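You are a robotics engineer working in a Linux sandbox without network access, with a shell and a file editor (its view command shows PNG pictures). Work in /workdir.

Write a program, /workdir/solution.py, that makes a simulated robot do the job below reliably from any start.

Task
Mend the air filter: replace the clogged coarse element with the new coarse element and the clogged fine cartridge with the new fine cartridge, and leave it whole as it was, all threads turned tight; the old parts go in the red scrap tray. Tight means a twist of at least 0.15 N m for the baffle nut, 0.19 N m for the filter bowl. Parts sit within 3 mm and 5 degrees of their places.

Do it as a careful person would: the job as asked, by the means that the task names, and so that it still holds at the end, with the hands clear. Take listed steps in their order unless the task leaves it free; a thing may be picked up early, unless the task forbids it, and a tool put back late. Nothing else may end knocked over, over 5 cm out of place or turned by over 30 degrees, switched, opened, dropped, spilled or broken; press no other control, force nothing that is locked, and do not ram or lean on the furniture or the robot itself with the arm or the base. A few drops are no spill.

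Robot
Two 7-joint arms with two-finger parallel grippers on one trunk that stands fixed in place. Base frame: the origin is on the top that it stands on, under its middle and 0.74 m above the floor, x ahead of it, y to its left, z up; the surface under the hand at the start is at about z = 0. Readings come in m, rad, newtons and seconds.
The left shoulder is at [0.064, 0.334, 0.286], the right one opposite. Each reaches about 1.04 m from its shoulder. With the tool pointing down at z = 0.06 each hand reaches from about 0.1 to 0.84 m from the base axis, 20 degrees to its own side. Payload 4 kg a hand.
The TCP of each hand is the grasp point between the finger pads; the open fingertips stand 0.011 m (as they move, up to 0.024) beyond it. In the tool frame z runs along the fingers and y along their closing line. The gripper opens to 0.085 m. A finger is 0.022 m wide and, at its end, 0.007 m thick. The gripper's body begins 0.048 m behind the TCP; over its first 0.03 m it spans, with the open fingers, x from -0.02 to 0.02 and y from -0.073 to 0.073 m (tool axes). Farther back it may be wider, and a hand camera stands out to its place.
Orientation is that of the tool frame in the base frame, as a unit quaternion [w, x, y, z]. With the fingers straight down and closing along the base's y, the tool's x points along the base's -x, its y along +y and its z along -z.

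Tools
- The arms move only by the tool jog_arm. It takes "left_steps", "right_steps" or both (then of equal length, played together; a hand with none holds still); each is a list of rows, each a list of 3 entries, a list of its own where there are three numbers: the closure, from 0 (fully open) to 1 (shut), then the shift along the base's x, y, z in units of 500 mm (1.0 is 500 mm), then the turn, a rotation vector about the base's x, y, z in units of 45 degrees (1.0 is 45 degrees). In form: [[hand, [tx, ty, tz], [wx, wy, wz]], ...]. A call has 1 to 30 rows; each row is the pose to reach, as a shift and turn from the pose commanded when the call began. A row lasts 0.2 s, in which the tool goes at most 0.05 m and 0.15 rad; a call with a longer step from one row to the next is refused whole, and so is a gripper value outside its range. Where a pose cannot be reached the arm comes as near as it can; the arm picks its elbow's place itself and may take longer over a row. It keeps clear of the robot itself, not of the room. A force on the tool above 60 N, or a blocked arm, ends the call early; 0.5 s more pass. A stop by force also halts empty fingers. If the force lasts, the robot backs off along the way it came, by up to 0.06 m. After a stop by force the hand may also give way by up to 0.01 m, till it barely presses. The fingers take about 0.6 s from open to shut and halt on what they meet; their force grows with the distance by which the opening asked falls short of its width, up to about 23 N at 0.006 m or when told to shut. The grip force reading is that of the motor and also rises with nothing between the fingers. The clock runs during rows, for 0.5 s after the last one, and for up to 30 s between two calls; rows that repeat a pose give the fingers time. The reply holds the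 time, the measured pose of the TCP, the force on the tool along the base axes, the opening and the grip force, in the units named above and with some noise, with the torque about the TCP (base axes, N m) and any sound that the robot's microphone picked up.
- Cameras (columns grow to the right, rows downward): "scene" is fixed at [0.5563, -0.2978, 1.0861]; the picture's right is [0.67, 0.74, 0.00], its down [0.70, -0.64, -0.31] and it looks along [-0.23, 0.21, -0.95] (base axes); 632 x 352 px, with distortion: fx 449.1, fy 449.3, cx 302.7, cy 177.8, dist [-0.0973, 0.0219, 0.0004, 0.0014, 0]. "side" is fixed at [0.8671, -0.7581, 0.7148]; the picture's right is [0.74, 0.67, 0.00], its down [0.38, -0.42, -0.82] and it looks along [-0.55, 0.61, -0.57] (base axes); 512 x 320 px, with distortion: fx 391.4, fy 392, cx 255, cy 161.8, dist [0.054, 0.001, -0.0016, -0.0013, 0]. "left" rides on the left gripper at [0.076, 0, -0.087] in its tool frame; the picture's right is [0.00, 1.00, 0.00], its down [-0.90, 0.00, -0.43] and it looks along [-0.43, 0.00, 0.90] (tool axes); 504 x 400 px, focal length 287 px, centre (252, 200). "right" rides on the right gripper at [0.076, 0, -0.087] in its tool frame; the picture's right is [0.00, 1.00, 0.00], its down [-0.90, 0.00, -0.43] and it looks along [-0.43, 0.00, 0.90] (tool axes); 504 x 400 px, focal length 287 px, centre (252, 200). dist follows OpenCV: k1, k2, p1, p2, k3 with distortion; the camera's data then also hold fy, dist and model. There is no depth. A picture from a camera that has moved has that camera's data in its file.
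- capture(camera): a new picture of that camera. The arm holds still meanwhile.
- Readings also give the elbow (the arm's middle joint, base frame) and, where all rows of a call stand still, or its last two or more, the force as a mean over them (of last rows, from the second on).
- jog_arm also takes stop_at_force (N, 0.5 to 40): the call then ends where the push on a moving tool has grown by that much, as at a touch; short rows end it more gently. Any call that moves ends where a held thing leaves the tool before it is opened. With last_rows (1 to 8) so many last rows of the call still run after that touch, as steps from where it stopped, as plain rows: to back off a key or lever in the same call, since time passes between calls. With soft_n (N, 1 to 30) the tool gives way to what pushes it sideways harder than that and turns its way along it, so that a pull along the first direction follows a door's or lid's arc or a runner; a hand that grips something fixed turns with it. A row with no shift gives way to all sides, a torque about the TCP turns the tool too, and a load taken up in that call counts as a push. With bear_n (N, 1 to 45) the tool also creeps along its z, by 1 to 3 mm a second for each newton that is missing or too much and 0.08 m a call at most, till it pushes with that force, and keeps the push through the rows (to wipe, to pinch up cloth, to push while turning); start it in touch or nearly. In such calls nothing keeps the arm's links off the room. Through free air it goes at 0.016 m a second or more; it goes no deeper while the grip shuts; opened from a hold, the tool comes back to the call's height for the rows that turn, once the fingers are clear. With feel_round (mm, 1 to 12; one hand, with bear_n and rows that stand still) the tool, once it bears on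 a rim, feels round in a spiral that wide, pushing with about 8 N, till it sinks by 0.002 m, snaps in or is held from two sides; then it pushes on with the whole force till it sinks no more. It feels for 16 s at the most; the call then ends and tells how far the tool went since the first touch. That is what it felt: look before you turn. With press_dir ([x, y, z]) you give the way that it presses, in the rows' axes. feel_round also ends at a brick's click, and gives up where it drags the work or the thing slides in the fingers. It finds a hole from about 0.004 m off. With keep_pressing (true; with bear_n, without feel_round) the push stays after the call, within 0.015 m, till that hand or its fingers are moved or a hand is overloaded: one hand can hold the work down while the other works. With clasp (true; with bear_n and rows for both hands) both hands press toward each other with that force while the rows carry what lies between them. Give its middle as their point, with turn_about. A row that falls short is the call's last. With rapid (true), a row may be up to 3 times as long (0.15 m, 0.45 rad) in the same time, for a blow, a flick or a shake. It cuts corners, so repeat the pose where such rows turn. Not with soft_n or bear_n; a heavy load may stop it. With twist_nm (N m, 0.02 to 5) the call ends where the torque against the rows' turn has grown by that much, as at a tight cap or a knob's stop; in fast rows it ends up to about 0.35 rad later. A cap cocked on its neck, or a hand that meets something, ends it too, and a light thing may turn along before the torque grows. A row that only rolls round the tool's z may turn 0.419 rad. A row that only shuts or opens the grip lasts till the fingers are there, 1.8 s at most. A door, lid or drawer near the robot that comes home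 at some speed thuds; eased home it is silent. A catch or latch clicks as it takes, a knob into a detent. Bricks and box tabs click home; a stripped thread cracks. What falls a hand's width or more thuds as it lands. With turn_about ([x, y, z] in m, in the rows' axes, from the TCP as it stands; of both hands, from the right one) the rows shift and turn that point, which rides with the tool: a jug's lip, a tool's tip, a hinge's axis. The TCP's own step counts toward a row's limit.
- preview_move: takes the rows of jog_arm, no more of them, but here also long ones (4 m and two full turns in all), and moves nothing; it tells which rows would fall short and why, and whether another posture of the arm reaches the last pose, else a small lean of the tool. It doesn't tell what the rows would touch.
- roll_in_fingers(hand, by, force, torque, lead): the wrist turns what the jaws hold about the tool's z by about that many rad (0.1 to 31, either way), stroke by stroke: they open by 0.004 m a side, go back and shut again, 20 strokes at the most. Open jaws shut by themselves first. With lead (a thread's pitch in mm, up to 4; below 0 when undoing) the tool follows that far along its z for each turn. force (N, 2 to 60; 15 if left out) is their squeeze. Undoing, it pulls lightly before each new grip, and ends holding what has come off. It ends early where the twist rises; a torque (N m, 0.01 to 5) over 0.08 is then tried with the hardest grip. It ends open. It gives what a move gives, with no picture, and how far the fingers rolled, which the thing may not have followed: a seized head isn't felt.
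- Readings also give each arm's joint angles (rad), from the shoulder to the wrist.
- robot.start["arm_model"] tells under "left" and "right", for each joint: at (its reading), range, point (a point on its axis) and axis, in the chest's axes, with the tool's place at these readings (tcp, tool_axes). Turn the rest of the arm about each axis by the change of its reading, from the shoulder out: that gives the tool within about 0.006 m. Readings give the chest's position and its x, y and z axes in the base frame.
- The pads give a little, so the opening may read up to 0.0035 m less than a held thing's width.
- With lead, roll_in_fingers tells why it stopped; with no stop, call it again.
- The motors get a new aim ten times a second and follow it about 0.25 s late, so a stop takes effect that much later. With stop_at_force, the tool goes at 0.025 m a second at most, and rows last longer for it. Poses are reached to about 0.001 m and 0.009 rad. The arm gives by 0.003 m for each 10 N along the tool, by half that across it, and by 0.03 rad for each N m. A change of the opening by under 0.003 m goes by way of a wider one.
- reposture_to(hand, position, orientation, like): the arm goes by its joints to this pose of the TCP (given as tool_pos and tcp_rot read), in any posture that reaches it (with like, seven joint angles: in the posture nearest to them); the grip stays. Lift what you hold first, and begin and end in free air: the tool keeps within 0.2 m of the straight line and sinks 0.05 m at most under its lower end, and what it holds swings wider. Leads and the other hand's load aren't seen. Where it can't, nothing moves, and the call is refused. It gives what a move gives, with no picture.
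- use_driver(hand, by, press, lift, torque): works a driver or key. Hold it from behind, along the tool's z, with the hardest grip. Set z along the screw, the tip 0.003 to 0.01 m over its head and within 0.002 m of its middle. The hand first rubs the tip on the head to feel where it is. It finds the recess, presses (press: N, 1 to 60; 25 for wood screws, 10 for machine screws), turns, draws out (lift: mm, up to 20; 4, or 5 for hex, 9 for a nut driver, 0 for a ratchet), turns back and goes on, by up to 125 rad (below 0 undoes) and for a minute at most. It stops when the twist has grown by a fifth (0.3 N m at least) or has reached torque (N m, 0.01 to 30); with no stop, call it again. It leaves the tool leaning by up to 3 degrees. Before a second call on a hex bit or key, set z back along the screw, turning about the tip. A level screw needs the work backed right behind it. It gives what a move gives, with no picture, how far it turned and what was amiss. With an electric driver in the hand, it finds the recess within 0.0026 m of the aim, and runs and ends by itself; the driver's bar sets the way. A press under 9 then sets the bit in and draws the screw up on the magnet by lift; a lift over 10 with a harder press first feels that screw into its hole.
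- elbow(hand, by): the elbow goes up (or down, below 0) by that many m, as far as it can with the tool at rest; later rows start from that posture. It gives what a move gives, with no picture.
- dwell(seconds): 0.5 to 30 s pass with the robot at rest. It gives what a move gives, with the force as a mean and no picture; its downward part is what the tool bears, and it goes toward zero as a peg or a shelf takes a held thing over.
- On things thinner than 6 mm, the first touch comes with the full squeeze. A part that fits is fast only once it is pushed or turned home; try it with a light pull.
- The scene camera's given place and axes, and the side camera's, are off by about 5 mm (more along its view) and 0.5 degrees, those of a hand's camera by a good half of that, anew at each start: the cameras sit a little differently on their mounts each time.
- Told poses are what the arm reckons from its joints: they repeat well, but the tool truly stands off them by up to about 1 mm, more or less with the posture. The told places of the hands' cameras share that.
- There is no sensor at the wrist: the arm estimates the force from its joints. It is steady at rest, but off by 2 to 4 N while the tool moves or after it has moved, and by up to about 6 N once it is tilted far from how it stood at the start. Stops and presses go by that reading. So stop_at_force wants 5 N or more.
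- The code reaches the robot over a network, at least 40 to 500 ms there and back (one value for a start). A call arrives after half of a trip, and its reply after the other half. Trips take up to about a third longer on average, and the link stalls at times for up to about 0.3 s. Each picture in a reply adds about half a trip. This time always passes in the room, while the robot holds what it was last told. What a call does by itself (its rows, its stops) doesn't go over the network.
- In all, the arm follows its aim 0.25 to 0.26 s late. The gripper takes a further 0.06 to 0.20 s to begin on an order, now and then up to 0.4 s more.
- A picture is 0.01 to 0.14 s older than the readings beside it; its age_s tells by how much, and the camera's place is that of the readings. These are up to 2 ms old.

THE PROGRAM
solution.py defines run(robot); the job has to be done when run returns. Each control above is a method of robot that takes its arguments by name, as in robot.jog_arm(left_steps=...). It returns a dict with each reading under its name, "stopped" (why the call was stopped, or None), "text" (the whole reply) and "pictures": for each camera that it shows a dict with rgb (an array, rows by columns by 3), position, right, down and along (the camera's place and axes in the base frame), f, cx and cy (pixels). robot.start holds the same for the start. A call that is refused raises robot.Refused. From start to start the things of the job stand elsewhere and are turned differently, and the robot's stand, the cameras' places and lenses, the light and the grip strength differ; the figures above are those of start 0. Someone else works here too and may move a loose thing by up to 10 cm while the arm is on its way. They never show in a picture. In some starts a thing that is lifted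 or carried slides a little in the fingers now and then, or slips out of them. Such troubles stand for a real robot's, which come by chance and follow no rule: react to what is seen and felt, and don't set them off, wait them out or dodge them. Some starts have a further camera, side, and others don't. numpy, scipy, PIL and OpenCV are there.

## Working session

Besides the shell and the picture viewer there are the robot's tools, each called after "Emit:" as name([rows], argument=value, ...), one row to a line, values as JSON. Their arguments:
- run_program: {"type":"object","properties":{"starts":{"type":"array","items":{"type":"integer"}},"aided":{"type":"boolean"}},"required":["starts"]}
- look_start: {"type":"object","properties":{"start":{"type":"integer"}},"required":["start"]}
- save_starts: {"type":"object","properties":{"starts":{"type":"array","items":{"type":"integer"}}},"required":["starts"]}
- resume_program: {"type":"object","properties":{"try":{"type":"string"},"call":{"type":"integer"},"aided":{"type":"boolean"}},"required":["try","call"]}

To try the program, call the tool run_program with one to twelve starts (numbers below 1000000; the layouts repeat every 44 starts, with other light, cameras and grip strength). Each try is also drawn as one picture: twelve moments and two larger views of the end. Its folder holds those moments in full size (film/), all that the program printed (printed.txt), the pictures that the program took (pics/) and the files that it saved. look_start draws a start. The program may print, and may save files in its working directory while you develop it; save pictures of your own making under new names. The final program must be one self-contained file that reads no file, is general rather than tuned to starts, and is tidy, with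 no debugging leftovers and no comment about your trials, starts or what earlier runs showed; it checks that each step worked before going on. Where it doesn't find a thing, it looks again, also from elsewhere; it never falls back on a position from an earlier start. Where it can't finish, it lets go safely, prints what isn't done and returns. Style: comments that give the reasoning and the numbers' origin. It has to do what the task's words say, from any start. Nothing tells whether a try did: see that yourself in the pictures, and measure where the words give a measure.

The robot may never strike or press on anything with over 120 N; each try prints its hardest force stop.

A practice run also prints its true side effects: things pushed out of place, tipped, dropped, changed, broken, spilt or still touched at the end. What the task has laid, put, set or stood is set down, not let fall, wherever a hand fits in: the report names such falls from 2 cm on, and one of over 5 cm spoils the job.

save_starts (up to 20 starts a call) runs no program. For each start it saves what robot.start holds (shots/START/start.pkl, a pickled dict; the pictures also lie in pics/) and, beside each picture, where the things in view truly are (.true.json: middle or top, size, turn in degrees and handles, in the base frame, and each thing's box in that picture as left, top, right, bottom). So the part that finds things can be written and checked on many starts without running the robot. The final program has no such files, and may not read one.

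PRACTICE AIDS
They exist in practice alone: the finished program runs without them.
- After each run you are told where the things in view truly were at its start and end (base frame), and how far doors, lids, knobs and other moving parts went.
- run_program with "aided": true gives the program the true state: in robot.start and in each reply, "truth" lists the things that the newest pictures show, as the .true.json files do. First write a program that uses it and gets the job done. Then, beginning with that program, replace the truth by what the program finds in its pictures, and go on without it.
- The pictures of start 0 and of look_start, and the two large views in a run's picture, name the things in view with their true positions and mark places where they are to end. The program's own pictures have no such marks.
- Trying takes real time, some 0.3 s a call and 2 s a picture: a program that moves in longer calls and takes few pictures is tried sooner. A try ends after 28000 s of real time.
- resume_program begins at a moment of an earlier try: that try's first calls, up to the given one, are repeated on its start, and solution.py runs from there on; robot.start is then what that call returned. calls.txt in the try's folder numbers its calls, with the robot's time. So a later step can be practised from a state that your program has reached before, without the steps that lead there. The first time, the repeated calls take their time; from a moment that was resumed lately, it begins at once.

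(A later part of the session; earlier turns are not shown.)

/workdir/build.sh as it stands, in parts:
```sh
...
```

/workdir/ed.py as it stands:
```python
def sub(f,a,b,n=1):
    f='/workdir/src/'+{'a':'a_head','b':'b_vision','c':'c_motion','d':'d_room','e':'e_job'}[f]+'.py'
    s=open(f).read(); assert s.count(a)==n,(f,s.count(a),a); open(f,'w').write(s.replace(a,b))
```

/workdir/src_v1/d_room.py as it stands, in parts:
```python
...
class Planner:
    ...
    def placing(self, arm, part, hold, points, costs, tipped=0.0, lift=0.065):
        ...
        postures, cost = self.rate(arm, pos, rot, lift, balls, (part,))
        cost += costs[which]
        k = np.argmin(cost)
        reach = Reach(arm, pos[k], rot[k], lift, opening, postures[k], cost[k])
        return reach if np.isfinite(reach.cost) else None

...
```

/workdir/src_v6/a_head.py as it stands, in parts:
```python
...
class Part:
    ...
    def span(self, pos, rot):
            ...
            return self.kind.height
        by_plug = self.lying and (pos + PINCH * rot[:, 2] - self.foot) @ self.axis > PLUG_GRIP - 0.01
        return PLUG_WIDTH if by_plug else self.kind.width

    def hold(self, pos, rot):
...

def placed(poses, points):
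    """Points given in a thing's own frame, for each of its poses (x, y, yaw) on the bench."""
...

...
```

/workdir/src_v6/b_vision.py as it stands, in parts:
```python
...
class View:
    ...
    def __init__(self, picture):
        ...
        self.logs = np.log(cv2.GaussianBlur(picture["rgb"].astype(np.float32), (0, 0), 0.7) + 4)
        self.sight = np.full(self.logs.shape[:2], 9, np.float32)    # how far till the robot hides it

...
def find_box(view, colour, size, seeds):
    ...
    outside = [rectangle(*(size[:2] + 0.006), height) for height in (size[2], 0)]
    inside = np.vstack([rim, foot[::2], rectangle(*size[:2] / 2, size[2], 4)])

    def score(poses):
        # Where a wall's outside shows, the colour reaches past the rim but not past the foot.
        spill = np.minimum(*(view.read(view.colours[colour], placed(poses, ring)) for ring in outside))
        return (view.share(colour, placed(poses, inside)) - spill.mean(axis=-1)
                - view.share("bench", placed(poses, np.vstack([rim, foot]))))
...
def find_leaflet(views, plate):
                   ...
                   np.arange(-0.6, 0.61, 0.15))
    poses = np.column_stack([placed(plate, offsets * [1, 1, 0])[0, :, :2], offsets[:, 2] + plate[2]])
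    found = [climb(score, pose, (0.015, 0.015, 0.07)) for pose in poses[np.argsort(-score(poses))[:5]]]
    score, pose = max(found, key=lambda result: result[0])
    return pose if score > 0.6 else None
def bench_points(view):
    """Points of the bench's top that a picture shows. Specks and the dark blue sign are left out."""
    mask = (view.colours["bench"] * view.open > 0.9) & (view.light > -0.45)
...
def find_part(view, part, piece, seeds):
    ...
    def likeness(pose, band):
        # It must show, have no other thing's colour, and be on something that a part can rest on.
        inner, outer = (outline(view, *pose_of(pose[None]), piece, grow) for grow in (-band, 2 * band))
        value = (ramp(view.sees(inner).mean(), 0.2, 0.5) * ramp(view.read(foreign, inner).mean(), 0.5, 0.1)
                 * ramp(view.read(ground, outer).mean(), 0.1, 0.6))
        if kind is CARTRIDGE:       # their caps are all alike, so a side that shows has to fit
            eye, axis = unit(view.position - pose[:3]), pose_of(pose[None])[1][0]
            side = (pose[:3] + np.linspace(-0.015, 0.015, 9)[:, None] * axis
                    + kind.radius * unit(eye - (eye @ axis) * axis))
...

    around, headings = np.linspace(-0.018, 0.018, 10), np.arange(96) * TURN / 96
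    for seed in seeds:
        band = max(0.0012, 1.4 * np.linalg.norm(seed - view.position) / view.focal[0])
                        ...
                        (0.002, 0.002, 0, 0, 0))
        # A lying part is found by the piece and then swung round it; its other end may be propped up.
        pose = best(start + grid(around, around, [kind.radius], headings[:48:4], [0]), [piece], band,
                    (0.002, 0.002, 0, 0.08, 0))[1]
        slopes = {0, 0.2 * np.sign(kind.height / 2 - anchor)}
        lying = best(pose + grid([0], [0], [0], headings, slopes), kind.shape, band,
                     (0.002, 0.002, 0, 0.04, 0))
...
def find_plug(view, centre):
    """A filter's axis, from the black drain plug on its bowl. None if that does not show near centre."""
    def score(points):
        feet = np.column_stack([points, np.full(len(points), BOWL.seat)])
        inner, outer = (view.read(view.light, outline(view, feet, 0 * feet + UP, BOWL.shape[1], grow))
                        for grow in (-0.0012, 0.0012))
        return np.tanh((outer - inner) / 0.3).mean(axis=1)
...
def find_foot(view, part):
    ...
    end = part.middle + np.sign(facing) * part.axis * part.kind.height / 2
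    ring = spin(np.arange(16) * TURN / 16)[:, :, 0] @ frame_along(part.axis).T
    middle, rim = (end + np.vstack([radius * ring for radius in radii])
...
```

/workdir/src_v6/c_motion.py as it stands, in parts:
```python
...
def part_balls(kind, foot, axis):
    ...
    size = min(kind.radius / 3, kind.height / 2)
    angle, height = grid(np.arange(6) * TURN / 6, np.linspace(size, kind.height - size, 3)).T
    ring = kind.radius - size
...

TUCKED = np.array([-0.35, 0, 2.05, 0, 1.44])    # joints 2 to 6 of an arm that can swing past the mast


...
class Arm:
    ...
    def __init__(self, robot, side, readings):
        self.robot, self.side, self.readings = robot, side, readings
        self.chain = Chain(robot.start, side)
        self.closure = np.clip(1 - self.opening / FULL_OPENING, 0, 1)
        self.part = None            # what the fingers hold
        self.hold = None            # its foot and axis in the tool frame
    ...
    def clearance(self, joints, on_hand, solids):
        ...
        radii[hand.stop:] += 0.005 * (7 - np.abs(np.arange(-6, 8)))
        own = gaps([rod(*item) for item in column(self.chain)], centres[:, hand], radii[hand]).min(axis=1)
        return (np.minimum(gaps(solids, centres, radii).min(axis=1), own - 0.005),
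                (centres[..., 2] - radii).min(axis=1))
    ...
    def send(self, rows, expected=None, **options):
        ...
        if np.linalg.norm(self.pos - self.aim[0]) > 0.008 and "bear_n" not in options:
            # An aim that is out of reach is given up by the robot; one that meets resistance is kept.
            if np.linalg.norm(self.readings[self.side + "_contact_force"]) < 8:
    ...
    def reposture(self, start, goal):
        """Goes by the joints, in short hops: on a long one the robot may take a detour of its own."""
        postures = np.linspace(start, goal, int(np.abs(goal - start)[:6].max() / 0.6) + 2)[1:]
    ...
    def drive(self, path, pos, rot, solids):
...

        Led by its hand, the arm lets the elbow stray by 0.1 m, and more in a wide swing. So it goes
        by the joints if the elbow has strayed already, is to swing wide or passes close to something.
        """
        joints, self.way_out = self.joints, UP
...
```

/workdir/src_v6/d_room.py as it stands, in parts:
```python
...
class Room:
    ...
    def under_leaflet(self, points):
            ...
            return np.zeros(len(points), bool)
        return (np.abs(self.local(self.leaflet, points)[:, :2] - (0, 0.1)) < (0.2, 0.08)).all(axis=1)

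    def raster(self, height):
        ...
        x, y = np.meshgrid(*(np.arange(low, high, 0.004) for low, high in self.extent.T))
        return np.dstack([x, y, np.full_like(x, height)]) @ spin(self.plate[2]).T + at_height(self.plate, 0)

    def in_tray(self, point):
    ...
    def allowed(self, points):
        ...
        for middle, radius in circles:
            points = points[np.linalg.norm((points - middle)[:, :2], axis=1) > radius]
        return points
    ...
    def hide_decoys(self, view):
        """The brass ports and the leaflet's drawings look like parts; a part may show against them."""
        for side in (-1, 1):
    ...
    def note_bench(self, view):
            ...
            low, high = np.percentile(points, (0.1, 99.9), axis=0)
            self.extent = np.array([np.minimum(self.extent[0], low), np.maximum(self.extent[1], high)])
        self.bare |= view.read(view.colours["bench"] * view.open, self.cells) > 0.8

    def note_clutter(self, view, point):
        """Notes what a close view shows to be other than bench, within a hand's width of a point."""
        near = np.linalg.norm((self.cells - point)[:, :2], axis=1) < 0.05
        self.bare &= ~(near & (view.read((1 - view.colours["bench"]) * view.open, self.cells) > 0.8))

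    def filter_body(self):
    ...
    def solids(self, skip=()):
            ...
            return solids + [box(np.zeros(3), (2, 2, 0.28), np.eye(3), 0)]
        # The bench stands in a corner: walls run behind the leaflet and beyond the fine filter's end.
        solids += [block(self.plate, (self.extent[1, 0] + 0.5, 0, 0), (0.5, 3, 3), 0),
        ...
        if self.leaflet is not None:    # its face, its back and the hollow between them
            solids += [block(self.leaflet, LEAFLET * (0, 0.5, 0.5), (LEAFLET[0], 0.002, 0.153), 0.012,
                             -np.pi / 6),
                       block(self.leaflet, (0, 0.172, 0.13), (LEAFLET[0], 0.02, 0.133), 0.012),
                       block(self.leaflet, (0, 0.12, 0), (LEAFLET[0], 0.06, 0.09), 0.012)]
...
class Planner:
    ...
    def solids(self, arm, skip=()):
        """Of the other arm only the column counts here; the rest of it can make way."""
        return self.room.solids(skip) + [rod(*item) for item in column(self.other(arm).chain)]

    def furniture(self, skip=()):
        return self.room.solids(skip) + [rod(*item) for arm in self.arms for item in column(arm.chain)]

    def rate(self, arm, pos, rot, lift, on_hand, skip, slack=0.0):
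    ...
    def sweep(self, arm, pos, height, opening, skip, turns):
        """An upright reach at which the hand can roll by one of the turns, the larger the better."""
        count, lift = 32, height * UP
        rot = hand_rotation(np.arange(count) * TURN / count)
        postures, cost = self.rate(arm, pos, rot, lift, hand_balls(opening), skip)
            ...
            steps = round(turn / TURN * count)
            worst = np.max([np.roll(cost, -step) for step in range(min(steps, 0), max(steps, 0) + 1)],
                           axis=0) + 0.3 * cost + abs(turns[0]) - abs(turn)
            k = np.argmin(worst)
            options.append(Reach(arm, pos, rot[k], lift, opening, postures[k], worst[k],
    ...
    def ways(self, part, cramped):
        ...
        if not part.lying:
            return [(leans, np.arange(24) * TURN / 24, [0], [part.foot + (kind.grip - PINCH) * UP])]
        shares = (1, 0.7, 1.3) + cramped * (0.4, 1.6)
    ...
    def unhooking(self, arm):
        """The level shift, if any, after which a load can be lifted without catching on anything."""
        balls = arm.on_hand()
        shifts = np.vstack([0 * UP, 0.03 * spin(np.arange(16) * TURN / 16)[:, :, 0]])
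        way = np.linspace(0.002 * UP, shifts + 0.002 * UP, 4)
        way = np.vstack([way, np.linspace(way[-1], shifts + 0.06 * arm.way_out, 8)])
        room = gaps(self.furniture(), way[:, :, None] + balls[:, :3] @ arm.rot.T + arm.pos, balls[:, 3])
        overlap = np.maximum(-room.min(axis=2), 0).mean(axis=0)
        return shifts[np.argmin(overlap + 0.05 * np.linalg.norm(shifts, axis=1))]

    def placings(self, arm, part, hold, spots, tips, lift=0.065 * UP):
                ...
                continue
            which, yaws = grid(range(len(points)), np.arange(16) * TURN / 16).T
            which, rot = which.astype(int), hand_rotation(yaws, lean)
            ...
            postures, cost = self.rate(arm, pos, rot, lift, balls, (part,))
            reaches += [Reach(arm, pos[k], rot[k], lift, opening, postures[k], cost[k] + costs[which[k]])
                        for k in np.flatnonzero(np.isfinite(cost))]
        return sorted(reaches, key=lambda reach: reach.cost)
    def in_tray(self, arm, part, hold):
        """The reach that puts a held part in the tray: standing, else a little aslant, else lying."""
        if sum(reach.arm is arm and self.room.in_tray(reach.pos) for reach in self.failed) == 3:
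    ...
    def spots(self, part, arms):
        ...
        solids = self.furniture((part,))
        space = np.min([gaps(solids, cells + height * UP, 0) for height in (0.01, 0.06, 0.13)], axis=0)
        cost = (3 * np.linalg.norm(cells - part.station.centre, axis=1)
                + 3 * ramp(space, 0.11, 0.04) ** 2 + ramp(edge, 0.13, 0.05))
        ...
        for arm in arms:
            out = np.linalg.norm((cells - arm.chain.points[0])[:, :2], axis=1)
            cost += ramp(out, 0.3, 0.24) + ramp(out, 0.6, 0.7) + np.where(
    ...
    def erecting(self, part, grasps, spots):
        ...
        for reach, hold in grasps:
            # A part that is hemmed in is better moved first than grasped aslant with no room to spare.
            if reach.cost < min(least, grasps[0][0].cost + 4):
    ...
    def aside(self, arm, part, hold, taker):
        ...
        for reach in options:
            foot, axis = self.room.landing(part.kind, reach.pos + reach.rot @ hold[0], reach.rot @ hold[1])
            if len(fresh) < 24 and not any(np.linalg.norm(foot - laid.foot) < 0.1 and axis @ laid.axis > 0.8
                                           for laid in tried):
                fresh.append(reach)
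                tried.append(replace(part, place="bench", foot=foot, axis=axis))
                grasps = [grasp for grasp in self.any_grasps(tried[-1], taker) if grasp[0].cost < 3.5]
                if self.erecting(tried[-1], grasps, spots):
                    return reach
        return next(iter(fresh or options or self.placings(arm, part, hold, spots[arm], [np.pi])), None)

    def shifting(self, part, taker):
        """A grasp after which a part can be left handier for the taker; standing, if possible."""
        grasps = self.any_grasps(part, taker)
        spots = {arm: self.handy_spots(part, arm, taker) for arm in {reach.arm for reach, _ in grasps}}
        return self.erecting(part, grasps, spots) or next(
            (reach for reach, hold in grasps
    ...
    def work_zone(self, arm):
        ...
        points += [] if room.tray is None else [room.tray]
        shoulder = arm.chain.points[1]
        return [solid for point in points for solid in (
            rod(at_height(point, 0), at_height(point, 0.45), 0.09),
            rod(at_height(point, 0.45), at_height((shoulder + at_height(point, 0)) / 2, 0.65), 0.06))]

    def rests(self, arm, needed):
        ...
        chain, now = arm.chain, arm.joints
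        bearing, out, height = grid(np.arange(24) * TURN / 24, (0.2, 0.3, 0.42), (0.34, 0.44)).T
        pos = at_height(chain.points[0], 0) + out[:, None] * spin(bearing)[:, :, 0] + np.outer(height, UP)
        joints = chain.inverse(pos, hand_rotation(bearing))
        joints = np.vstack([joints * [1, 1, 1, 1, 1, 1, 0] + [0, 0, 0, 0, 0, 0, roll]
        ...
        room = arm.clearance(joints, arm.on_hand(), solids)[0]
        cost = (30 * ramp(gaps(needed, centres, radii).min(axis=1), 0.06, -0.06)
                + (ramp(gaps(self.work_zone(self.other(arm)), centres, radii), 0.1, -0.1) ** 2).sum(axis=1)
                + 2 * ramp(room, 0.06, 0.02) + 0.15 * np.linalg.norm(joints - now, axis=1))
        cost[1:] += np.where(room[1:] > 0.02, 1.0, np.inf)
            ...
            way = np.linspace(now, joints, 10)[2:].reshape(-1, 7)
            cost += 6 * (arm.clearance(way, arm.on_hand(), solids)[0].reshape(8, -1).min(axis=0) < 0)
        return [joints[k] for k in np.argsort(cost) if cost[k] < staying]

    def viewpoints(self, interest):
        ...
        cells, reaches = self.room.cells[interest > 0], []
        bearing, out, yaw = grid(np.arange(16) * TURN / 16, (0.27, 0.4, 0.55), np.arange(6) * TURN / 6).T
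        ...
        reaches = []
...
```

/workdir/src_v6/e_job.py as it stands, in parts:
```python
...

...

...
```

```bash
cd /workdir && cat > tidy1.py <<'EOF'
import sys; sys.path.insert(0,'/workdir')
from ed import sub
# ---- a
sub('a','''        by_plug = self.lying and (pos + PINCH * rot[:, 2] - self.foot) @ self.axis > PLUG_GRIP - 0.01
        return PLUG_WIDTH if by_plug else self.kind.width
''','''        along = (pos + PINCH * rot[:, 2] - self.foot) @ self.axis
        return PLUG_WIDTH if self.lying and along > PLUG_GRIP - 0.01 else self.kind.width
''')
sub('a','''def placed(poses, points):''','''def apart(one, other):
    """The level distance between points."""
    return np.linalg.norm((one - other)[..., :2], axis=-1)


def headings(count):
    """So many directions, evenly spread round the circle."""
    return np.arange(count) * TURN / count


def placed(poses, points):''')
# ---- b
sub('b','''np.float32)    # how far till the robot hides it''','''np.float32)    # the distance to what hides it''')
sub('b','''        spill = np.minimum(*(view.read(view.colours[colour], placed(poses, ring)) for ring in outside))
''','''        spill = np.minimum(*(view.read(layer, placed(poses, ring)) for ring in outside))
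''')
sub('b','''    inside = np.vstack([rim, foot[::2], rectangle(*size[:2] / 2, size[2], 4)])
''','''    inside = np.vstack([rim, foot[::2], rectangle(*size[:2] / 2, size[2], 4)])
    layer = view.colours[colour]
''')
sub('b','''    poses = np.column_stack([placed(plate, offsets * [1, 1, 0])[0, :, :2], offsets[:, 2] + plate[2]])
    found = [climb(score, pose, (0.015, 0.015, 0.07)) for pose in poses[np.argsort(-score(poses))[:5]]]
''','''    poses = placed(plate, offsets)[0] + (0, 0, plate[2])
    found = [climb(score, pose, (0.015, 0.015, 0.07))
             for pose in poses[np.argsort(-score(poses))[:5]]]
''')
sub('b','''"""Points of the bench's top that a picture shows. Specks and the dark blue sign are left out."""''','''"""Points of the bench's top that a picture shows, without specks and the dark blue sign."""''')
sub('b','''        inner, outer = (outline(view, *pose_of(pose[None]), piece, grow) for grow in (-band, 2 * band))
        value = (ramp(view.sees(inner).mean(), 0.2, 0.5) * ramp(view.read(foreign, inner).mean(), 0.5, 0.1)
                 * ramp(view.read(ground, outer).mean(), 0.1, 0.6))
        if kind is CARTRIDGE:       # their caps are all alike, so a side that shows has to fit
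            eye, axis = unit(view.position - pose[:3]), pose_of(pose[None])[1][0]
''','''        feet, axes = pose_of(pose[None])
        inner, outer = (outline(view, feet, axes, piece, grow) for grow in (-band, 2 * band))
        value = (ramp(view.sees(inner).mean(), 0.2, 0.5)
                 * ramp(view.read(foreign, inner).mean(), 0.5, 0.1)
                 * ramp(view.read(ground, outer).mean(), 0.1, 0.6))
        if kind is CARTRIDGE:       # their caps are all alike, so a side that shows has to fit
            eye, axis = unit(view.position - pose[:3]), axes[0]
''')
sub('b','''    around, headings = np.linspace(-0.018, 0.018, 10), np.arange(96) * TURN / 96
''','''    around, yaws = np.linspace(-0.018, 0.018, 10), headings(96)
''')
sub('b','''        # A lying part is found by the piece and then swung round it; its other end may be propped up.
        pose = best(start + grid(around, around, [kind.radius], headings[:48:4], [0]), [piece], band,
''','''        # A lying part is found by the piece and then swung round it; its far end may be propped up.
        pose = best(start + grid(around, around, [kind.radius], yaws[:48:4], [0]), [piece], band,
''')
sub('b','grid([0], [0], [0], headings, slopes)','grid([0], [0], [0], yaws, slopes)')
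sub('b','''"""A filter's axis, from the black drain plug on its bowl. None if that does not show near centre."""''','''"""A filter's axis, from its bowl's black drain plug. None if that does not show near centre."""''')
sub('b','''        inner, outer = (view.read(view.light, outline(view, feet, 0 * feet + UP, BOWL.shape[1], grow))
''','''        axes = np.tile(UP, (len(feet), 1))
        inner, outer = (view.read(view.light, outline(view, feet, axes, BOWL.shape[1], grow))
''')
sub('b','spin(np.arange(16) * TURN / 16)','spin(headings(16))')
# ---- c
sub('c','grid(np.arange(6) * TURN / 6, np.linspace','grid(headings(6), np.linspace')
sub('c','''TUCKED = np.array([-0.35, 0, 2.05, 0, 1.44])    # joints 2 to 6 of an arm that can swing past the mast
''','''TUCKED = np.array([-0.35, 0, 2.05, 0, 1.44])    # joints 2 to 6 of an arm that swings past the mast
''')
sub('c','''        own = gaps([rod(*item) for item in column(self.chain)], centres[:, hand], radii[hand]).min(axis=1)
''','''        own = gaps(self.column, centres[:, hand], radii[hand]).min(axis=1)
''')
sub('c','''        self.chain = Chain(robot.start, side)
''','''        self.chain = Chain(robot.start, side)
        self.column = [rod(*item) for item in column(self.chain)]
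''')
sub('c','''# An aim that is out of reach is given up by the robot; one that meets resistance is kept.''','''# The robot gives up an aim that is out of reach, but keeps one that meets resistance.''')
sub('c','''"""Goes by the joints, in short hops: on a long one the robot may take a detour of its own."""''','''"""Goes by the joints, in short hops: on a long one the robot may make its own detour."""''')
sub('c','''        Led by its hand, the arm lets the elbow stray by 0.1 m, and more in a wide swing. So it goes
        by the joints if the elbow has strayed already, is to swing wide or passes close to something.
''','''        Led by its hand, the arm lets the elbow stray by 0.1 m, and more in a wide swing. So it goes
        by the joints if the elbow has strayed already, is to swing wide or has little room.
''')
# ---- d
sub('d','''        return (np.abs(self.local(self.leaflet, points)[:, :2] - (0, 0.1)) < (0.2, 0.08)).all(axis=1)
''','''        flat = self.local(self.leaflet, points)[:, :2]
        return (np.abs(flat - (0, 0.1)) < (0.2, 0.08)).all(axis=1)
''')
sub('d','''        return np.dstack([x, y, np.full_like(x, height)]) @ spin(self.plate[2]).T + at_height(self.plate, 0)
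''','''        points = np.dstack([x, y, np.full_like(x, height)])
        return points @ spin(self.plate[2]).T + at_height(self.plate, 0)
''')
sub('d','points[np.linalg.norm((points - middle)[:, :2], axis=1) > radius]','points[apart(points, middle) > radius]')
sub('d','''"""The brass ports and the leaflet's drawings look like parts; a part may show against them."""''','''"""The brass ports and the leaflet's drawings look like parts; one may show before them."""''')
sub('d','''            self.extent = np.array([np.minimum(self.extent[0], low), np.maximum(self.extent[1], high)])
''','''            self.extent = np.array([np.minimum(self.extent[0], low),
                                    np.maximum(self.extent[1], high)])
''')
sub('d','''        """Notes what a close view shows to be other than bench, within a hand's width of a point."""
        near = np.linalg.norm((self.cells - point)[:, :2], axis=1) < 0.05
        self.bare &= ~(near & (view.read((1 - view.colours["bench"]) * view.open, self.cells) > 0.8))
''','''        """Notes what a close view shows not to be bench, within a hand's width of a point."""
        other = view.read((1 - view.colours["bench"]) * view.open, self.cells) > 0.8
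        self.bare &= ~(other & (apart(self.cells, point) < 0.05))
''')
sub('d','''# The bench stands in a corner: walls run behind the leaflet and beyond the fine filter's end.''','''# The bench stands in a corner: walls run behind the leaflet and beyond the fine filter.''')
sub('d','''            solids += [block(self.leaflet, LEAFLET * (0, 0.5, 0.5), (LEAFLET[0], 0.002, 0.153), 0.012,
                             -np.pi / 6),
''','''            solids += [block(self.leaflet, LEAFLET * (0, 0.5, 0.5), (LEAFLET[0], 0.002, 0.153),
                             0.012, tip=-np.pi / 6),
''')
sub('d','''        return self.room.solids(skip) + [rod(*item) for item in column(self.other(arm).chain)]
''','''        return self.room.solids(skip) + self.other(arm).column
''')
sub('d','''        return self.room.solids(skip) + [rod(*item) for arm in self.arms for item in column(arm.chain)]
''','''        return self.room.solids(skip) + [solid for arm in self.arms for solid in arm.column]
''')
sub('d','''"""An upright reach at which the hand can roll by one of the turns, the larger the better."""''','''"""An upright reach at which the hand can roll by one of the turns; larger is better."""''')
sub('d','hand_rotation(np.arange(count) * TURN / count)','hand_rotation(headings(count))')
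sub('d','''            worst = np.max([np.roll(cost, -step) for step in range(min(steps, 0), max(steps, 0) + 1)],
                           axis=0) + 0.3 * cost + abs(turns[0]) - abs(turn)
''','''            passed = [np.roll(cost, -step) for step in range(min(steps, 0), max(steps, 0) + 1)]
            worst = np.max(passed, axis=0) + 0.3 * cost + abs(turns[0]) - abs(turn)
''')
sub('d','(leans, np.arange(24) * TURN / 24, [0],','(leans, headings(24), [0],')
sub('d','''"""The level shift, if any, after which a load can be lifted without catching on anything."""''','''"""The level shift, if any, after which a load lifts without catching on anything."""''')
sub('d','spin(np.arange(16) * TURN / 16)[:, :, 0]])','spin(headings(16))[:, :, 0]])')
sub('d','''        room = gaps(self.furniture(), way[:, :, None] + balls[:, :3] @ arm.rot.T + arm.pos, balls[:, 3])
        overlap = np.maximum(-room.min(axis=2), 0).mean(axis=0)
''','''        centres = way[:, :, None] + balls[:, :3] @ arm.rot.T + arm.pos
        room = gaps(self.furniture(), centres, balls[:, 3])
        overlap = np.maximum(-room.min(axis=2), 0).mean(axis=0)
''')
sub('d','grid(range(len(points)), np.arange(16) * TURN / 16).T','grid(range(len(points)), headings(16)).T')
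sub('d','''            reaches += [Reach(arm, pos[k], rot[k], lift, opening, postures[k], cost[k] + costs[which[k]])
''','''            cost += costs[which]
            reaches += [Reach(arm, pos[k], rot[k], lift, opening, postures[k], cost[k])
''')
sub('d','''"""The reach that puts a held part in the tray: standing, else a little aslant, else lying."""''','''"""The reach that puts a held part in the tray: standing, else aslant, else lying."""''')
sub('d','''        space = np.min([gaps(solids, cells + height * UP, 0) for height in (0.01, 0.06, 0.13)], axis=0)
''','''        space = np.min([gaps(solids, cells + z * UP, 0) for z in (0.01, 0.06, 0.13)], axis=0)
''')
sub('d','out = np.linalg.norm((cells - arm.chain.points[0])[:, :2], axis=1)','out = apart(cells, arm.chain.points[0])')
sub('d','''# A part that is hemmed in is better moved first than grasped aslant with no room to spare.''','''# A hemmed-in part is better moved first than grasped aslant with no room to spare.''')
sub('d','''            foot, axis = self.room.landing(part.kind, reach.pos + reach.rot @ hold[0], reach.rot @ hold[1])
            if len(fresh) < 24 and not any(np.linalg.norm(foot - laid.foot) < 0.1 and axis @ laid.axis > 0.8
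                                           for laid in tried):
                fresh.append(reach)
                tried.append(replace(part, place="bench", foot=foot, axis=axis))
                grasps = [grasp for grasp in self.any_grasps(tried[-1], taker) if grasp[0].cost < 3.5]
                if self.erecting(tried[-1], grasps, spots):
                    return reach
        return next(iter(fresh or options or self.placings(arm, part, hold, spots[arm], [np.pi])), None)
''','''            foot, axis = self.room.landing(part.kind, reach.pos + reach.rot @ hold[0],
                                           reach.rot @ hold[1])
            if len(fresh) < 24 and not any(np.linalg.norm(foot - other.foot) < 0.1
                                           and axis @ other.axis > 0.8 for other in tried):
                laid = replace(part, place="bench", foot=foot, axis=axis)
                grasps = [grasp for grasp in self.any_grasps(laid, taker) if grasp[0].cost < 3.5]
                if self.erecting(laid, grasps, spots):
                    return reach
                fresh.append(reach)
                tried.append(laid)
        options = fresh or options or self.placings(arm, part, hold, spots[arm], [np.pi])
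        return options[0] if options else None
''')
sub('d','''        spots = {arm: self.handy_spots(part, arm, taker) for arm in {reach.arm for reach, _ in grasps}}
''','''        arms = {reach.arm for reach, _ in grasps}
        spots = {arm: self.handy_spots(part, arm, taker) for arm in arms}
''')
sub('d','''        shoulder = arm.chain.points[1]
        return [solid for point in points for solid in (
            rod(at_height(point, 0), at_height(point, 0.45), 0.09),
            rod(at_height(point, 0.45), at_height((shoulder + at_height(point, 0)) / 2, 0.65), 0.06))]
''','''        shoulder = arm.chain.points[1]
        return [solid for point in points for solid in (
            rod(at_height(point, 0), at_height(point, 0.45), 0.09),
            rod(at_height(point, 0.45), at_height((shoulder + point) / 2, 0.65), 0.06))]
''')
sub('d','''        bearing, out, height = grid(np.arange(24) * TURN / 24, (0.2, 0.3, 0.42), (0.34, 0.44)).T
        pos = at_height(chain.points[0], 0) + out[:, None] * spin(bearing)[:, :, 0] + np.outer(height, UP)
''','''        bearing, out, height = grid(headings(24), (0.2, 0.3, 0.42), (0.34, 0.44)).T
        pos = round_about(chain.points[0], bearing, out, height)
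''')
sub('a','''def placed(poses, points):''','''def round_about(point, bearing, out, height):
    """Points at these bearings and level distances from a point, and these heights."""
    return (at_height(point, 0) + out[:, None] * spin(bearing)[:, :, 0]
            + np.multiply.outer(height, UP))


def placed(poses, points):''')
sub('d','''        cost = (30 * ramp(gaps(needed, centres, radii).min(axis=1), 0.06, -0.06)
                + (ramp(gaps(self.work_zone(self.other(arm)), centres, radii), 0.1, -0.1) ** 2).sum(axis=1)
''','''        zone = self.work_zone(self.other(arm))
        cost = (30 * ramp(gaps(needed, centres, radii).min(axis=1), 0.06, -0.06)
                + (ramp(gaps(zone, centres, radii), 0.1, -0.1) ** 2).sum(axis=1)
''')
sub('d','''            cost += 6 * (arm.clearance(way, arm.on_hand(), solids)[0].reshape(8, -1).min(axis=0) < 0)
''','''            room = arm.clearance(way, arm.on_hand(), solids)[0].reshape(8, -1)
            cost += 6 * (room.min(axis=0) < 0)
''')
sub('d','grid(np.arange(16) * TURN / 16, (0.27, 0.4, 0.55), np.arange(6) * TURN / 6).T','grid(headings(16), (0.27, 0.4, 0.55), headings(6)).T')
sub('d','pos = at_height(arm.chain.points[0], 0.3) + out[:, None] * spin(bearing)[:, :, 0]','pos = round_about(arm.chain.points[0], bearing, out, 0.3)')
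sub('d','''        bearing, out, yaw, height, lean = grid(np.arange(8) * TURN / 8, (0.04, 0.12, 0.2),
                                               np.arange(8) * TURN / 8, (0.16, 0.25), (0, 0.5, -0.5)).T
        rot = hand_rotation(yaw, lean)
        pos = at_height(part.middle, 0) + out[:, None] * spin(bearing)[:, :, 0] + np.outer(height, UP)
        sight = pos + rot @ CAMERA - part.middle
''','''        bearing, out, yaw, height, lean = grid(headings(8), (0.04, 0.12, 0.2), headings(8),
                                               (0.16, 0.25), (0, 0.5, -0.5)).T
        pos, rot = round_about(part.middle, bearing, out, height), hand_rotation(yaw, lean)
        useful = in_field(pos, rot, part.anchors).all(axis=1)
        pos, rot, lean = pos[useful], rot[useful], lean[useful]
        sight = pos + rot @ CAMERA - part.middle
''')
sub('d','''        useful = np.flatnonzero(in_field(pos, rot, part.anchors).all(axis=1))
        rays = part.middle + np.linspace(0.15, 1, 18)[:, None, None] * sight[useful]
        effort[useful] += 4 * ramp(gaps(self.furniture((part,)), rays, 0).min(axis=0), 0.015, -0.005)
        reaches = []
        for arm in self.arms:
            postures, cost = self.rate(arm, pos[useful], rot[useful], 0.0, arm.on_hand(), ())
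            cost += effort[useful] + 2 * np.linalg.norm(pos[useful] - arm.pos, axis=1)
            reaches += [Reach(arm, pos[useful[k]], rot[useful[k]], 0.0, arm.opening, postures[k], cost[k])
''','''        rays = part.middle + np.linspace(0.15, 1, 18)[:, None, None] * sight
        effort += 4 * ramp(gaps(self.furniture((part,)), rays, 0).min(axis=0), 0.015, -0.005)
        reaches = []
        for arm in self.arms:
            postures, cost = self.rate(arm, pos, rot, 0.0, arm.on_hand(), ())
            cost += effort + 2 * np.linalg.norm(pos - arm.pos, axis=1)
            reaches += [Reach(arm, pos[k], rot[k], 0.0, arm.opening, postures[k], cost[k])
''')
# ---- e
sub('e','''                seeds = [last] + [seed for seed in seeds if 0.012 < np.linalg.norm((seed - last)[:2]) < 0.14]
            fits += find_part(view, part, piece, [at_height(seed, room.floor(seed)) for seed in seeds[:16]])
''','''                seeds = [last] + [seed for seed in seeds if 0.012 < apart(seed, last) < 0.14]
            seeds = [at_height(seed, room.floor(seed)) for seed in seeds[:16]]
            fits += find_part(view, part, piece, seeds)
''')
sub('e','np.linalg.norm((fit.anchors - part.anchors)[:, :2], axis=1).min()','apart(fit.anchors, part.anchors).min()')
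sub('e','(np.linalg.norm((cells - around)[:, :2], axis=1) / 0.2)','(apart(cells, around) / 0.2)')
sub('e','np.linalg.norm((part.foot - part.station.centre)[:2])','apart(part.foot, part.station.centre)',2)
sub('e','np.linalg.norm((part.foot - reach.pos)[:2])','apart(part.foot, reach.pos)')
sub('e','''        away = {other: np.linalg.norm((other.middle - part.middle)[:2])
''','''        away = {other: apart(other.middle, part.middle)
''')
sub('e','''            out = np.linalg.norm((bowl.foot - arm.chain.points[0])[:2])
            costs[arm, bowl.station] = (reach.cost if reach else 99) + 2 * ramp(out, 0.3, 0.22) + out
''','''            cost, out = reach.cost if reach else 99, apart(bowl.foot, arm.chain.points[0])
            costs[arm, bowl.station] = cost + 2 * ramp(out, 0.3, 0.22) + out
''')
sub('e','''        planner = self.planner
        taker = min(self.arms, key=lambda arm: abs(
            np.linalg.norm((self.room.tray - arm.chain.points[0])[:2]) - 0.45))
''','''        planner, tray = self.planner, self.room.tray
        # An arm has most freedom about 0.45 m from its column.
        taker = min(self.arms, key=lambda arm: abs(apart(tray, arm.chain.points[0]) - 0.45))
''')
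sub('e','''        near = np.linalg.norm(arm.pos - reach.above) + 0.1 * np.linalg.norm(arm.rot - reach.rot) < 0.03
''','''        shift, turn = np.linalg.norm(arm.pos - reach.above), np.linalg.norm(arm.rot - reach.rot)
        near = shift + 0.1 * turn < 0.03
''')
sub('e','''        part = arm.part
        self.set_down(arm, lambda: self.planner.aside(arm, part, arm.hold, taker or part.station.arm))
''','''        part, taker = arm.part, taker or arm.part.station.arm
        self.set_down(arm, lambda: self.planner.aside(arm, part, arm.hold, taker))
''')
sub('e','''                self.put_aside(self.fetch(other, lambda *job: (shifting(*job), True), other.station.arm))
''','''                arm = self.fetch(other, lambda *job: (shifting(*job), True), other.station.arm)
                self.put_aside(arm)
''')
sub('e','''"""Lowers a held part onto its stud, spigot or neck, and feels round if it sits on the rim."""''','''"""Lowers a held part onto its stud, spigot or neck, feeling round if it meets the rim."""''')
sub('e','''"""Makes the first stroke, slowly and with a light push, and tells if the thread has taken."""''','''"""Makes the first stroke, slowly and with a light push. Tells whether the thread took."""''')
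sub('e','''        arm.regrip(part, reach.pos + max(part.rise, 0) * UP, arm.roll_to(spin(reach.turn / 2) @ reach.rot))
''','''        midway = spin(reach.turn / 2) @ reach.rot
        arm.regrip(part, reach.pos + max(part.rise, 0) * UP, arm.roll_to(midway))
''')
sub('e','''            stopped = arm.send(arm.rolling(pos, arm.aim[1], reach.turn, max(lead, -max(part.rise, 0))),
                               "torque grew", twist_nm=0.25)
''','''            stroke = arm.rolling(pos, arm.aim[1], reach.turn, max(lead, -max(part.rise, 0)))
            stopped = arm.send(stroke, "torque grew", twist_nm=0.25)
''')
sub('e','''"""Puts a part on the filter and turns it tight. What a setback left there comes off first."""''','''"""Puts a part on the filter and turns it tight. If a setback left it there, it starts anew."""'''.replace('If a setback left it there, it starts anew.','One that a setback left there is redone.'))
sub('e','''print("Both inserts are replaced, all threads are tight, the old parts are in the tray.")''','''print("Both inserts are replaced, all threads are tight, the old parts are scrapped.")''')
EOF
python tidy1.py && ./build.sh && for f in src/*.py; do awk -v f=${f:4:1} 'length>100{print f":"NR": "$0}' $f; done; grep -n "np.arange([0-9a-z]*) \* TURN" src/*.py; (time timeout 560 python mock.py '[0,1,2,16]' > mock_after.txt 2>&1); grep == mock_after.txt | cut -c1-200;  grep == mock_before.txt | cut -c1-200
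```

```text
2277 solution.py
src/a_head.py:173:    return np.arange(count) * TURN / count
== 0 t 812 calls 251 cpu 13 q3 1.15 rep 22 ['right', 'right'] [ 1. 11.  0.] (True, 'bench', 'bench', True, 0.51, [[-0.6, -0.33], [0.6, 0.53]]) 
== 1 t 924 calls 285 cpu 14 q3 0.74 rep 40 ['left', 'left'] [ 2.  9. -0.] (True, 'bench', 'bench', True, 0.62, [[-0.6, -0.32], [0.61, 0.53]]) 
== 2 t 821 calls 253 cpu 10 q3 0.74 rep 23 ['right', 'right'] [3. 1. 0.] (True, 'bench', 'bench', True, 0.65, [[-0.6, -0.32], [0.6, 0.53]]) 
== 16 t 921 calls 300 cpu 11 q3 0.88 rep 20 ['left', 'left'] [ 1.  4. -1.] (True, 'bench', 'bench', True, 0.62, [[-0.61, -0.31], [0.6, 0.53]]) 
== 0 t 812 calls 251 cpu 13 q3 1.15 rep 22 ['right', 'right'] [ 1. 11.  0.] (True, 'bench', 'bench', True, 0.51, [[-0.6, -0.33], [0.6, 0.53]]) 
== 1 t 924 calls 285 cpu 15 q3 0.74 rep 40 ['left', 'left'] [ 2.  9. -0.] (True, 'bench', 'bench', True, 0.62, [[-0.6, -0.32], [0.61, 0.53]]) 
== 2 t 821 calls 253 cpu 11 q3 0.74 rep 23 ['right', 'right'] [3. 1. 0.] (True, 'bench', 'bench', True, 0.65, [[-0.6, -0.32], [0.6, 0.53]]) 
== 16 t 921 calls 300 cpu 12 q3 0.88 rep 20 ['left', 'left'] [ 1.  4. -1.] (True, 'bench', 'bench', True, 0.62, [[-0.61, -0.31], [0.6, 0.53]]) 
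real	0m49.334s
user	0m47.092s
sys	0m1.490s
```

```bash
cd /workdir && head -50 fuzz.py | cut -c1-220; python -m pyflakes core.py 2>&1 | head; tail -5 fuzz1.txt | cut -c1-200
```

```text
import signal,sys,time,traceback,os,io,contextlib
from mock import *
def _al(*a): raise TimeoutError('cpu')
signal.signal(signal.SIGALRM,_al)
def trial(i,seed,verbose=False):
    rng=np.random.default_rng([i,seed]); m=Mock(i); j=MJob(m); r=j.room
    j.prepare()
    for P in (r.coarse,r.fine): P.felt=True
    # state: take bowl(s) off quickly, without moving
    name=rng.choice(['new element','new cartridge','clogged element','clogged cartridge','baffle nut',"coarse filter's bowl"],p=[.22,.22,.14,.14,.14,.14])
    part=[p for p in r.parts if p.name==name][0]; k=part.kind
    off=[r.coarse_bowl]+([r.fine_bowl] if 'cartridge' in name else [])+([r.nut] if 'element' in name else [])
    for p in off:
        if p is part: continue
        pts=j.planner.handy_spots(p,p.station.arm,p.station.arm)[0]; p.place='bench'; p.foot=pts[0].copy(); m.P[p.name].update(foot=pts[0].copy(),on=0)
    if name=='new element': r.old_element.place='tray'; r.old_element.foot=at_height(r.tray,0.004); m.P['clogged element'].update(foot=r.old_element.foot.copy(),on=0)
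    if name=='new cartridge': r.old_cartridge.place='tray'; r.old_cartridge.foot=at_height(r.tray,0.004); m.P['clogged cartridge'].update(foot=r.old_cartridge.foot.copy(),on=0)
    part.place='lost'
    sol=[(a,b,c,0.0 if d<0.02 else d,e) for a,b,c,d,e in j.planner.solids(j.arms[0])+[rod(*it) for it in column(j.arms[0].chain)]]
    mode=rng.choice(['lying','stand','flip'],p=[.8,.1,.1]) if k is not NUT else rng.choice(['lying','stand'],p=[.25,.75])
    touch=rng.random()<0.35
    def pose(xy,h):
        a=spin(h)[:,0] if mode=='lying' else UP*(-1 if mode=='flip' and k is CARTRIDGE else 1)
        z=r.floor(at_height(xy,0))+(k.radius if mode=='lying' else k.height/2)
        return at_height(xy,z)-a*k.height/2,a
    def gap(xy,h):
        f,a=pose(xy,h); b=part_balls(k,f,a); g=gaps(sol,b[:,:3],b[:,3]).min()
        return g
    while True:
        xy=m.o[:2]+rng.normal(size=2)*0.16; h=rng.uniform(0,TURN)
        if not r.on_bench(at_height(xy,0)) or r.floor(at_height(xy,0))>0.0045 or gap(xy,h)<0.002: continue
        if touch:
            d=spin(h+np.pi/2)[:2,0]; n=0
            while gap(xy+0.002*d,h)>0 and n<100: xy=xy+0.002*d; n+=1
            if n==100 or not r.on_bench(at_height(xy,0)) or r.floor(at_height(xy,0))>0.0045: continue
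        break
    f,a=pose(xy,h); m.P[name].update(foot=f,axis=a,on=0); j.spot_part(part,0); part.fallen=True
    loc=r.local(r.plate,part.middle)[:2].round(2); t0=m.t; c0=time.process_time(); out=io.StringIO()
    with contextlib.redirect_stdout(out):
        signal.alarm(90)
        try: ok=j.attempt(j.scrap if 'clogged' in name else j.fit,part)
        except Exception: ok=False; traceback.print_exc(file=out)
    signal.alarm(0); P=m.P[name]; good=ok and ('clogged' in name or P['axis'][2]>0.99 or (k.reversible and P['axis'][2]<-0.99))
    lines=out.getvalue().strip().split('\n') if out.getvalue() else []
    print('OK ' if good else 'BAD',i,seed,name,mode,'touch' if touch else '',part.place,'xy',xy.round(3),'h %.2f'%h,'uv',loc,'t %.0f cpu %.0f'%(m.t-t0,time.process_time()-c0),'fall %.3f'%max(m.falls+[0]),'grips',m.grips,
    if verbose: print(out.getvalue())
    return j,m
if __name__=='__main__':
    for i,s in eval(sys.argv[1]): trial(i,s,len(sys.argv)>2)
python3.13: No module named pyflakes
OK  25 2 new element stand  filter xy [ 0.364 -0.365] h 0.79 uv [-0.01 -0.26] t 37 cpu 0 fall 0.000 nset 0 
OK  26 2 clogged element lying touch tray xy [ 0.372 -0.034] h 3.15 uv [0.   0.07] t 31 cpu 2 fall 0.000 nset 0 
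BAD 27 2 new cartridge lying  bench xy [ 0.178 -0.203] h 4.48 uv [ 0.23 -0.02] t 1573 cpu 502 fall 0.000 nset 8 Setback: the new cartridge could not be picked up | Setback: the new cartridge could not
OK  28 2 new element lying touch filter xy [0.196 0.173] h 2.18 uv [-0.14 -0.  ] t 112 cpu 6 fall 0.000 nset 0 
OK  29 2 clogged element flip  tray xy [ 0.411 -0.322] h 1.44 uv [ 0.04 -0.22] t 23 cpu 2 fall 0.000 nset 0 
```

```bash
cd /workdir && ./build.sh dev_log.py && (timeout 540 python fuzz.py '[(i,77) for i in range(0,44,2)]' > f1.txt 2>&1 & timeout 540 python fuzz.py '[(i,77) for i in range(1,44,2)]' > f2.txt 2>&1; wait); cat f1.txt f2.txt | cut -c1-3 | sort | uniq -c; grep -v '^OK' f1.txt f2.txt | cut -c1-260; python - <<'EOF'
import sys; sys.path.insert(0,'/workdir')
from mock import *
m=Mock(0); j=MJob(m); j.prepare()
print(len(j.planner.close_views(j.room.new_cartridge)), j.planner.close_views(j.room.new_cartridge)[0].pos, len(j.planner.viewpoints(j.room.on_bench(j.room.cells)*1.0)))
EOF
```

```text
2336 solution.py
      3 BAD
     41 OK 
f1.txt:BAD 4 77 clogged element lying touch lost xy [0.623 0.265] h 1.32 uv [-0.18  0.42] t 64 cpu 4 fall 0.000 grips 0 nset 12 Setback: no hand can get at the clogged element | Setback: no hand can get at the clogged element
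f1.txt:BAD 6 77 new cartridge flip touch lost xy [0.218 0.008] h 2.91 uv [0.07 0.07] t 58 cpu 10 fall 0.000 grips 0 nset 12 Setback: no hand can get at the new cartridge | Setback: no hand can get at the new cartridge
f1.txt:BAD 14 77 coarse filter's bowl lying  bench xy [-0.106  0.057] h 5.72 uv [-0.48  0.16] t 4 cpu 24 fall 0.000 grips 0 nset 12 Setback: the left arm has no free way to [-0.15  0.05  0.14] | Setback: the left arm has no free way to [-0.15  0.05  0.14]
615 [ 0.232 -0.155  0.16 ] 247
```

```bash
cd /workdir && cp core.py core_new.py && cat src_v6/a_head.py src_v6/b_vision.py src_v6/c_motion.py src_v6/d_room.py src_v6/e_job.py > core.py && timeout 500 python fuzz.py '[(4,77),(6,77),(14,77),(3,77),(9,77),(20,77)]' 2>&1 | cut -c1-150; cp core_new.py core.py; rm core_new.py; grep -E "^OK  (3|9|20) " f1.txt f2.txt | cut -c1-150
```

```text
BAD 4 77 clogged element lying touch lost xy [0.623 0.265] h 1.32 uv [-0.18  0.42] t 64 cpu 4 fall 0.000 grips 0 nset 12 Setback: no hand can get at t
BAD 6 77 new cartridge flip touch lost xy [0.218 0.008] h 2.91 uv [0.07 0.07] t 58 cpu 10 fall 0.000 grips 0 nset 12 Setback: no hand can get at the n
BAD 14 77 coarse filter's bowl lying  bench xy [-0.106  0.057] h 5.72 uv [-0.48  0.16] t 4 cpu 26 fall 0.000 grips 0 nset 12 Setback: the left arm has
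OK  3 77 new element lying touch filter xy [ 0.074 -0.131] h 2.94 uv [ 0.06 -0.13] t 191 cpu 5 fall 0.000 grips 4 nset 0 
OK  9 77 new cartridge lying  filter xy [ 0.158 -0.127] h 1.06 uv [-0.21 -0.03] t 96 cpu 2 fall 0.000 grips 3 nset 0 
OK  20 77 clogged cartridge stand  tray xy [ 0.237 -0.246] h 1.29 uv [-0.13 -0.15] t 26 cpu 1 fall 0.000 grips 1 nset 0 
f1.txt:OK  20 77 clogged cartridge stand  tray xy [ 0.237 -0.246] h 1.29 uv [-0.13 -0.15] t 26 cpu 1 fall 0.000 grips 1 nset 0 
f2.txt:OK  3 77 new element lying touch filter xy [ 0.074 -0.131] h 2.94 uv [ 0.06 -0.13] t 191 cpu 5 fall 0.000 grips 4 nset 0 
f2.txt:OK  9 77 new cartridge lying  filter xy [ 0.158 -0.127] h 1.06 uv [-0.21 -0.03] t 96 cpu 1 fall 0.000 grips 3 nset 0 
```

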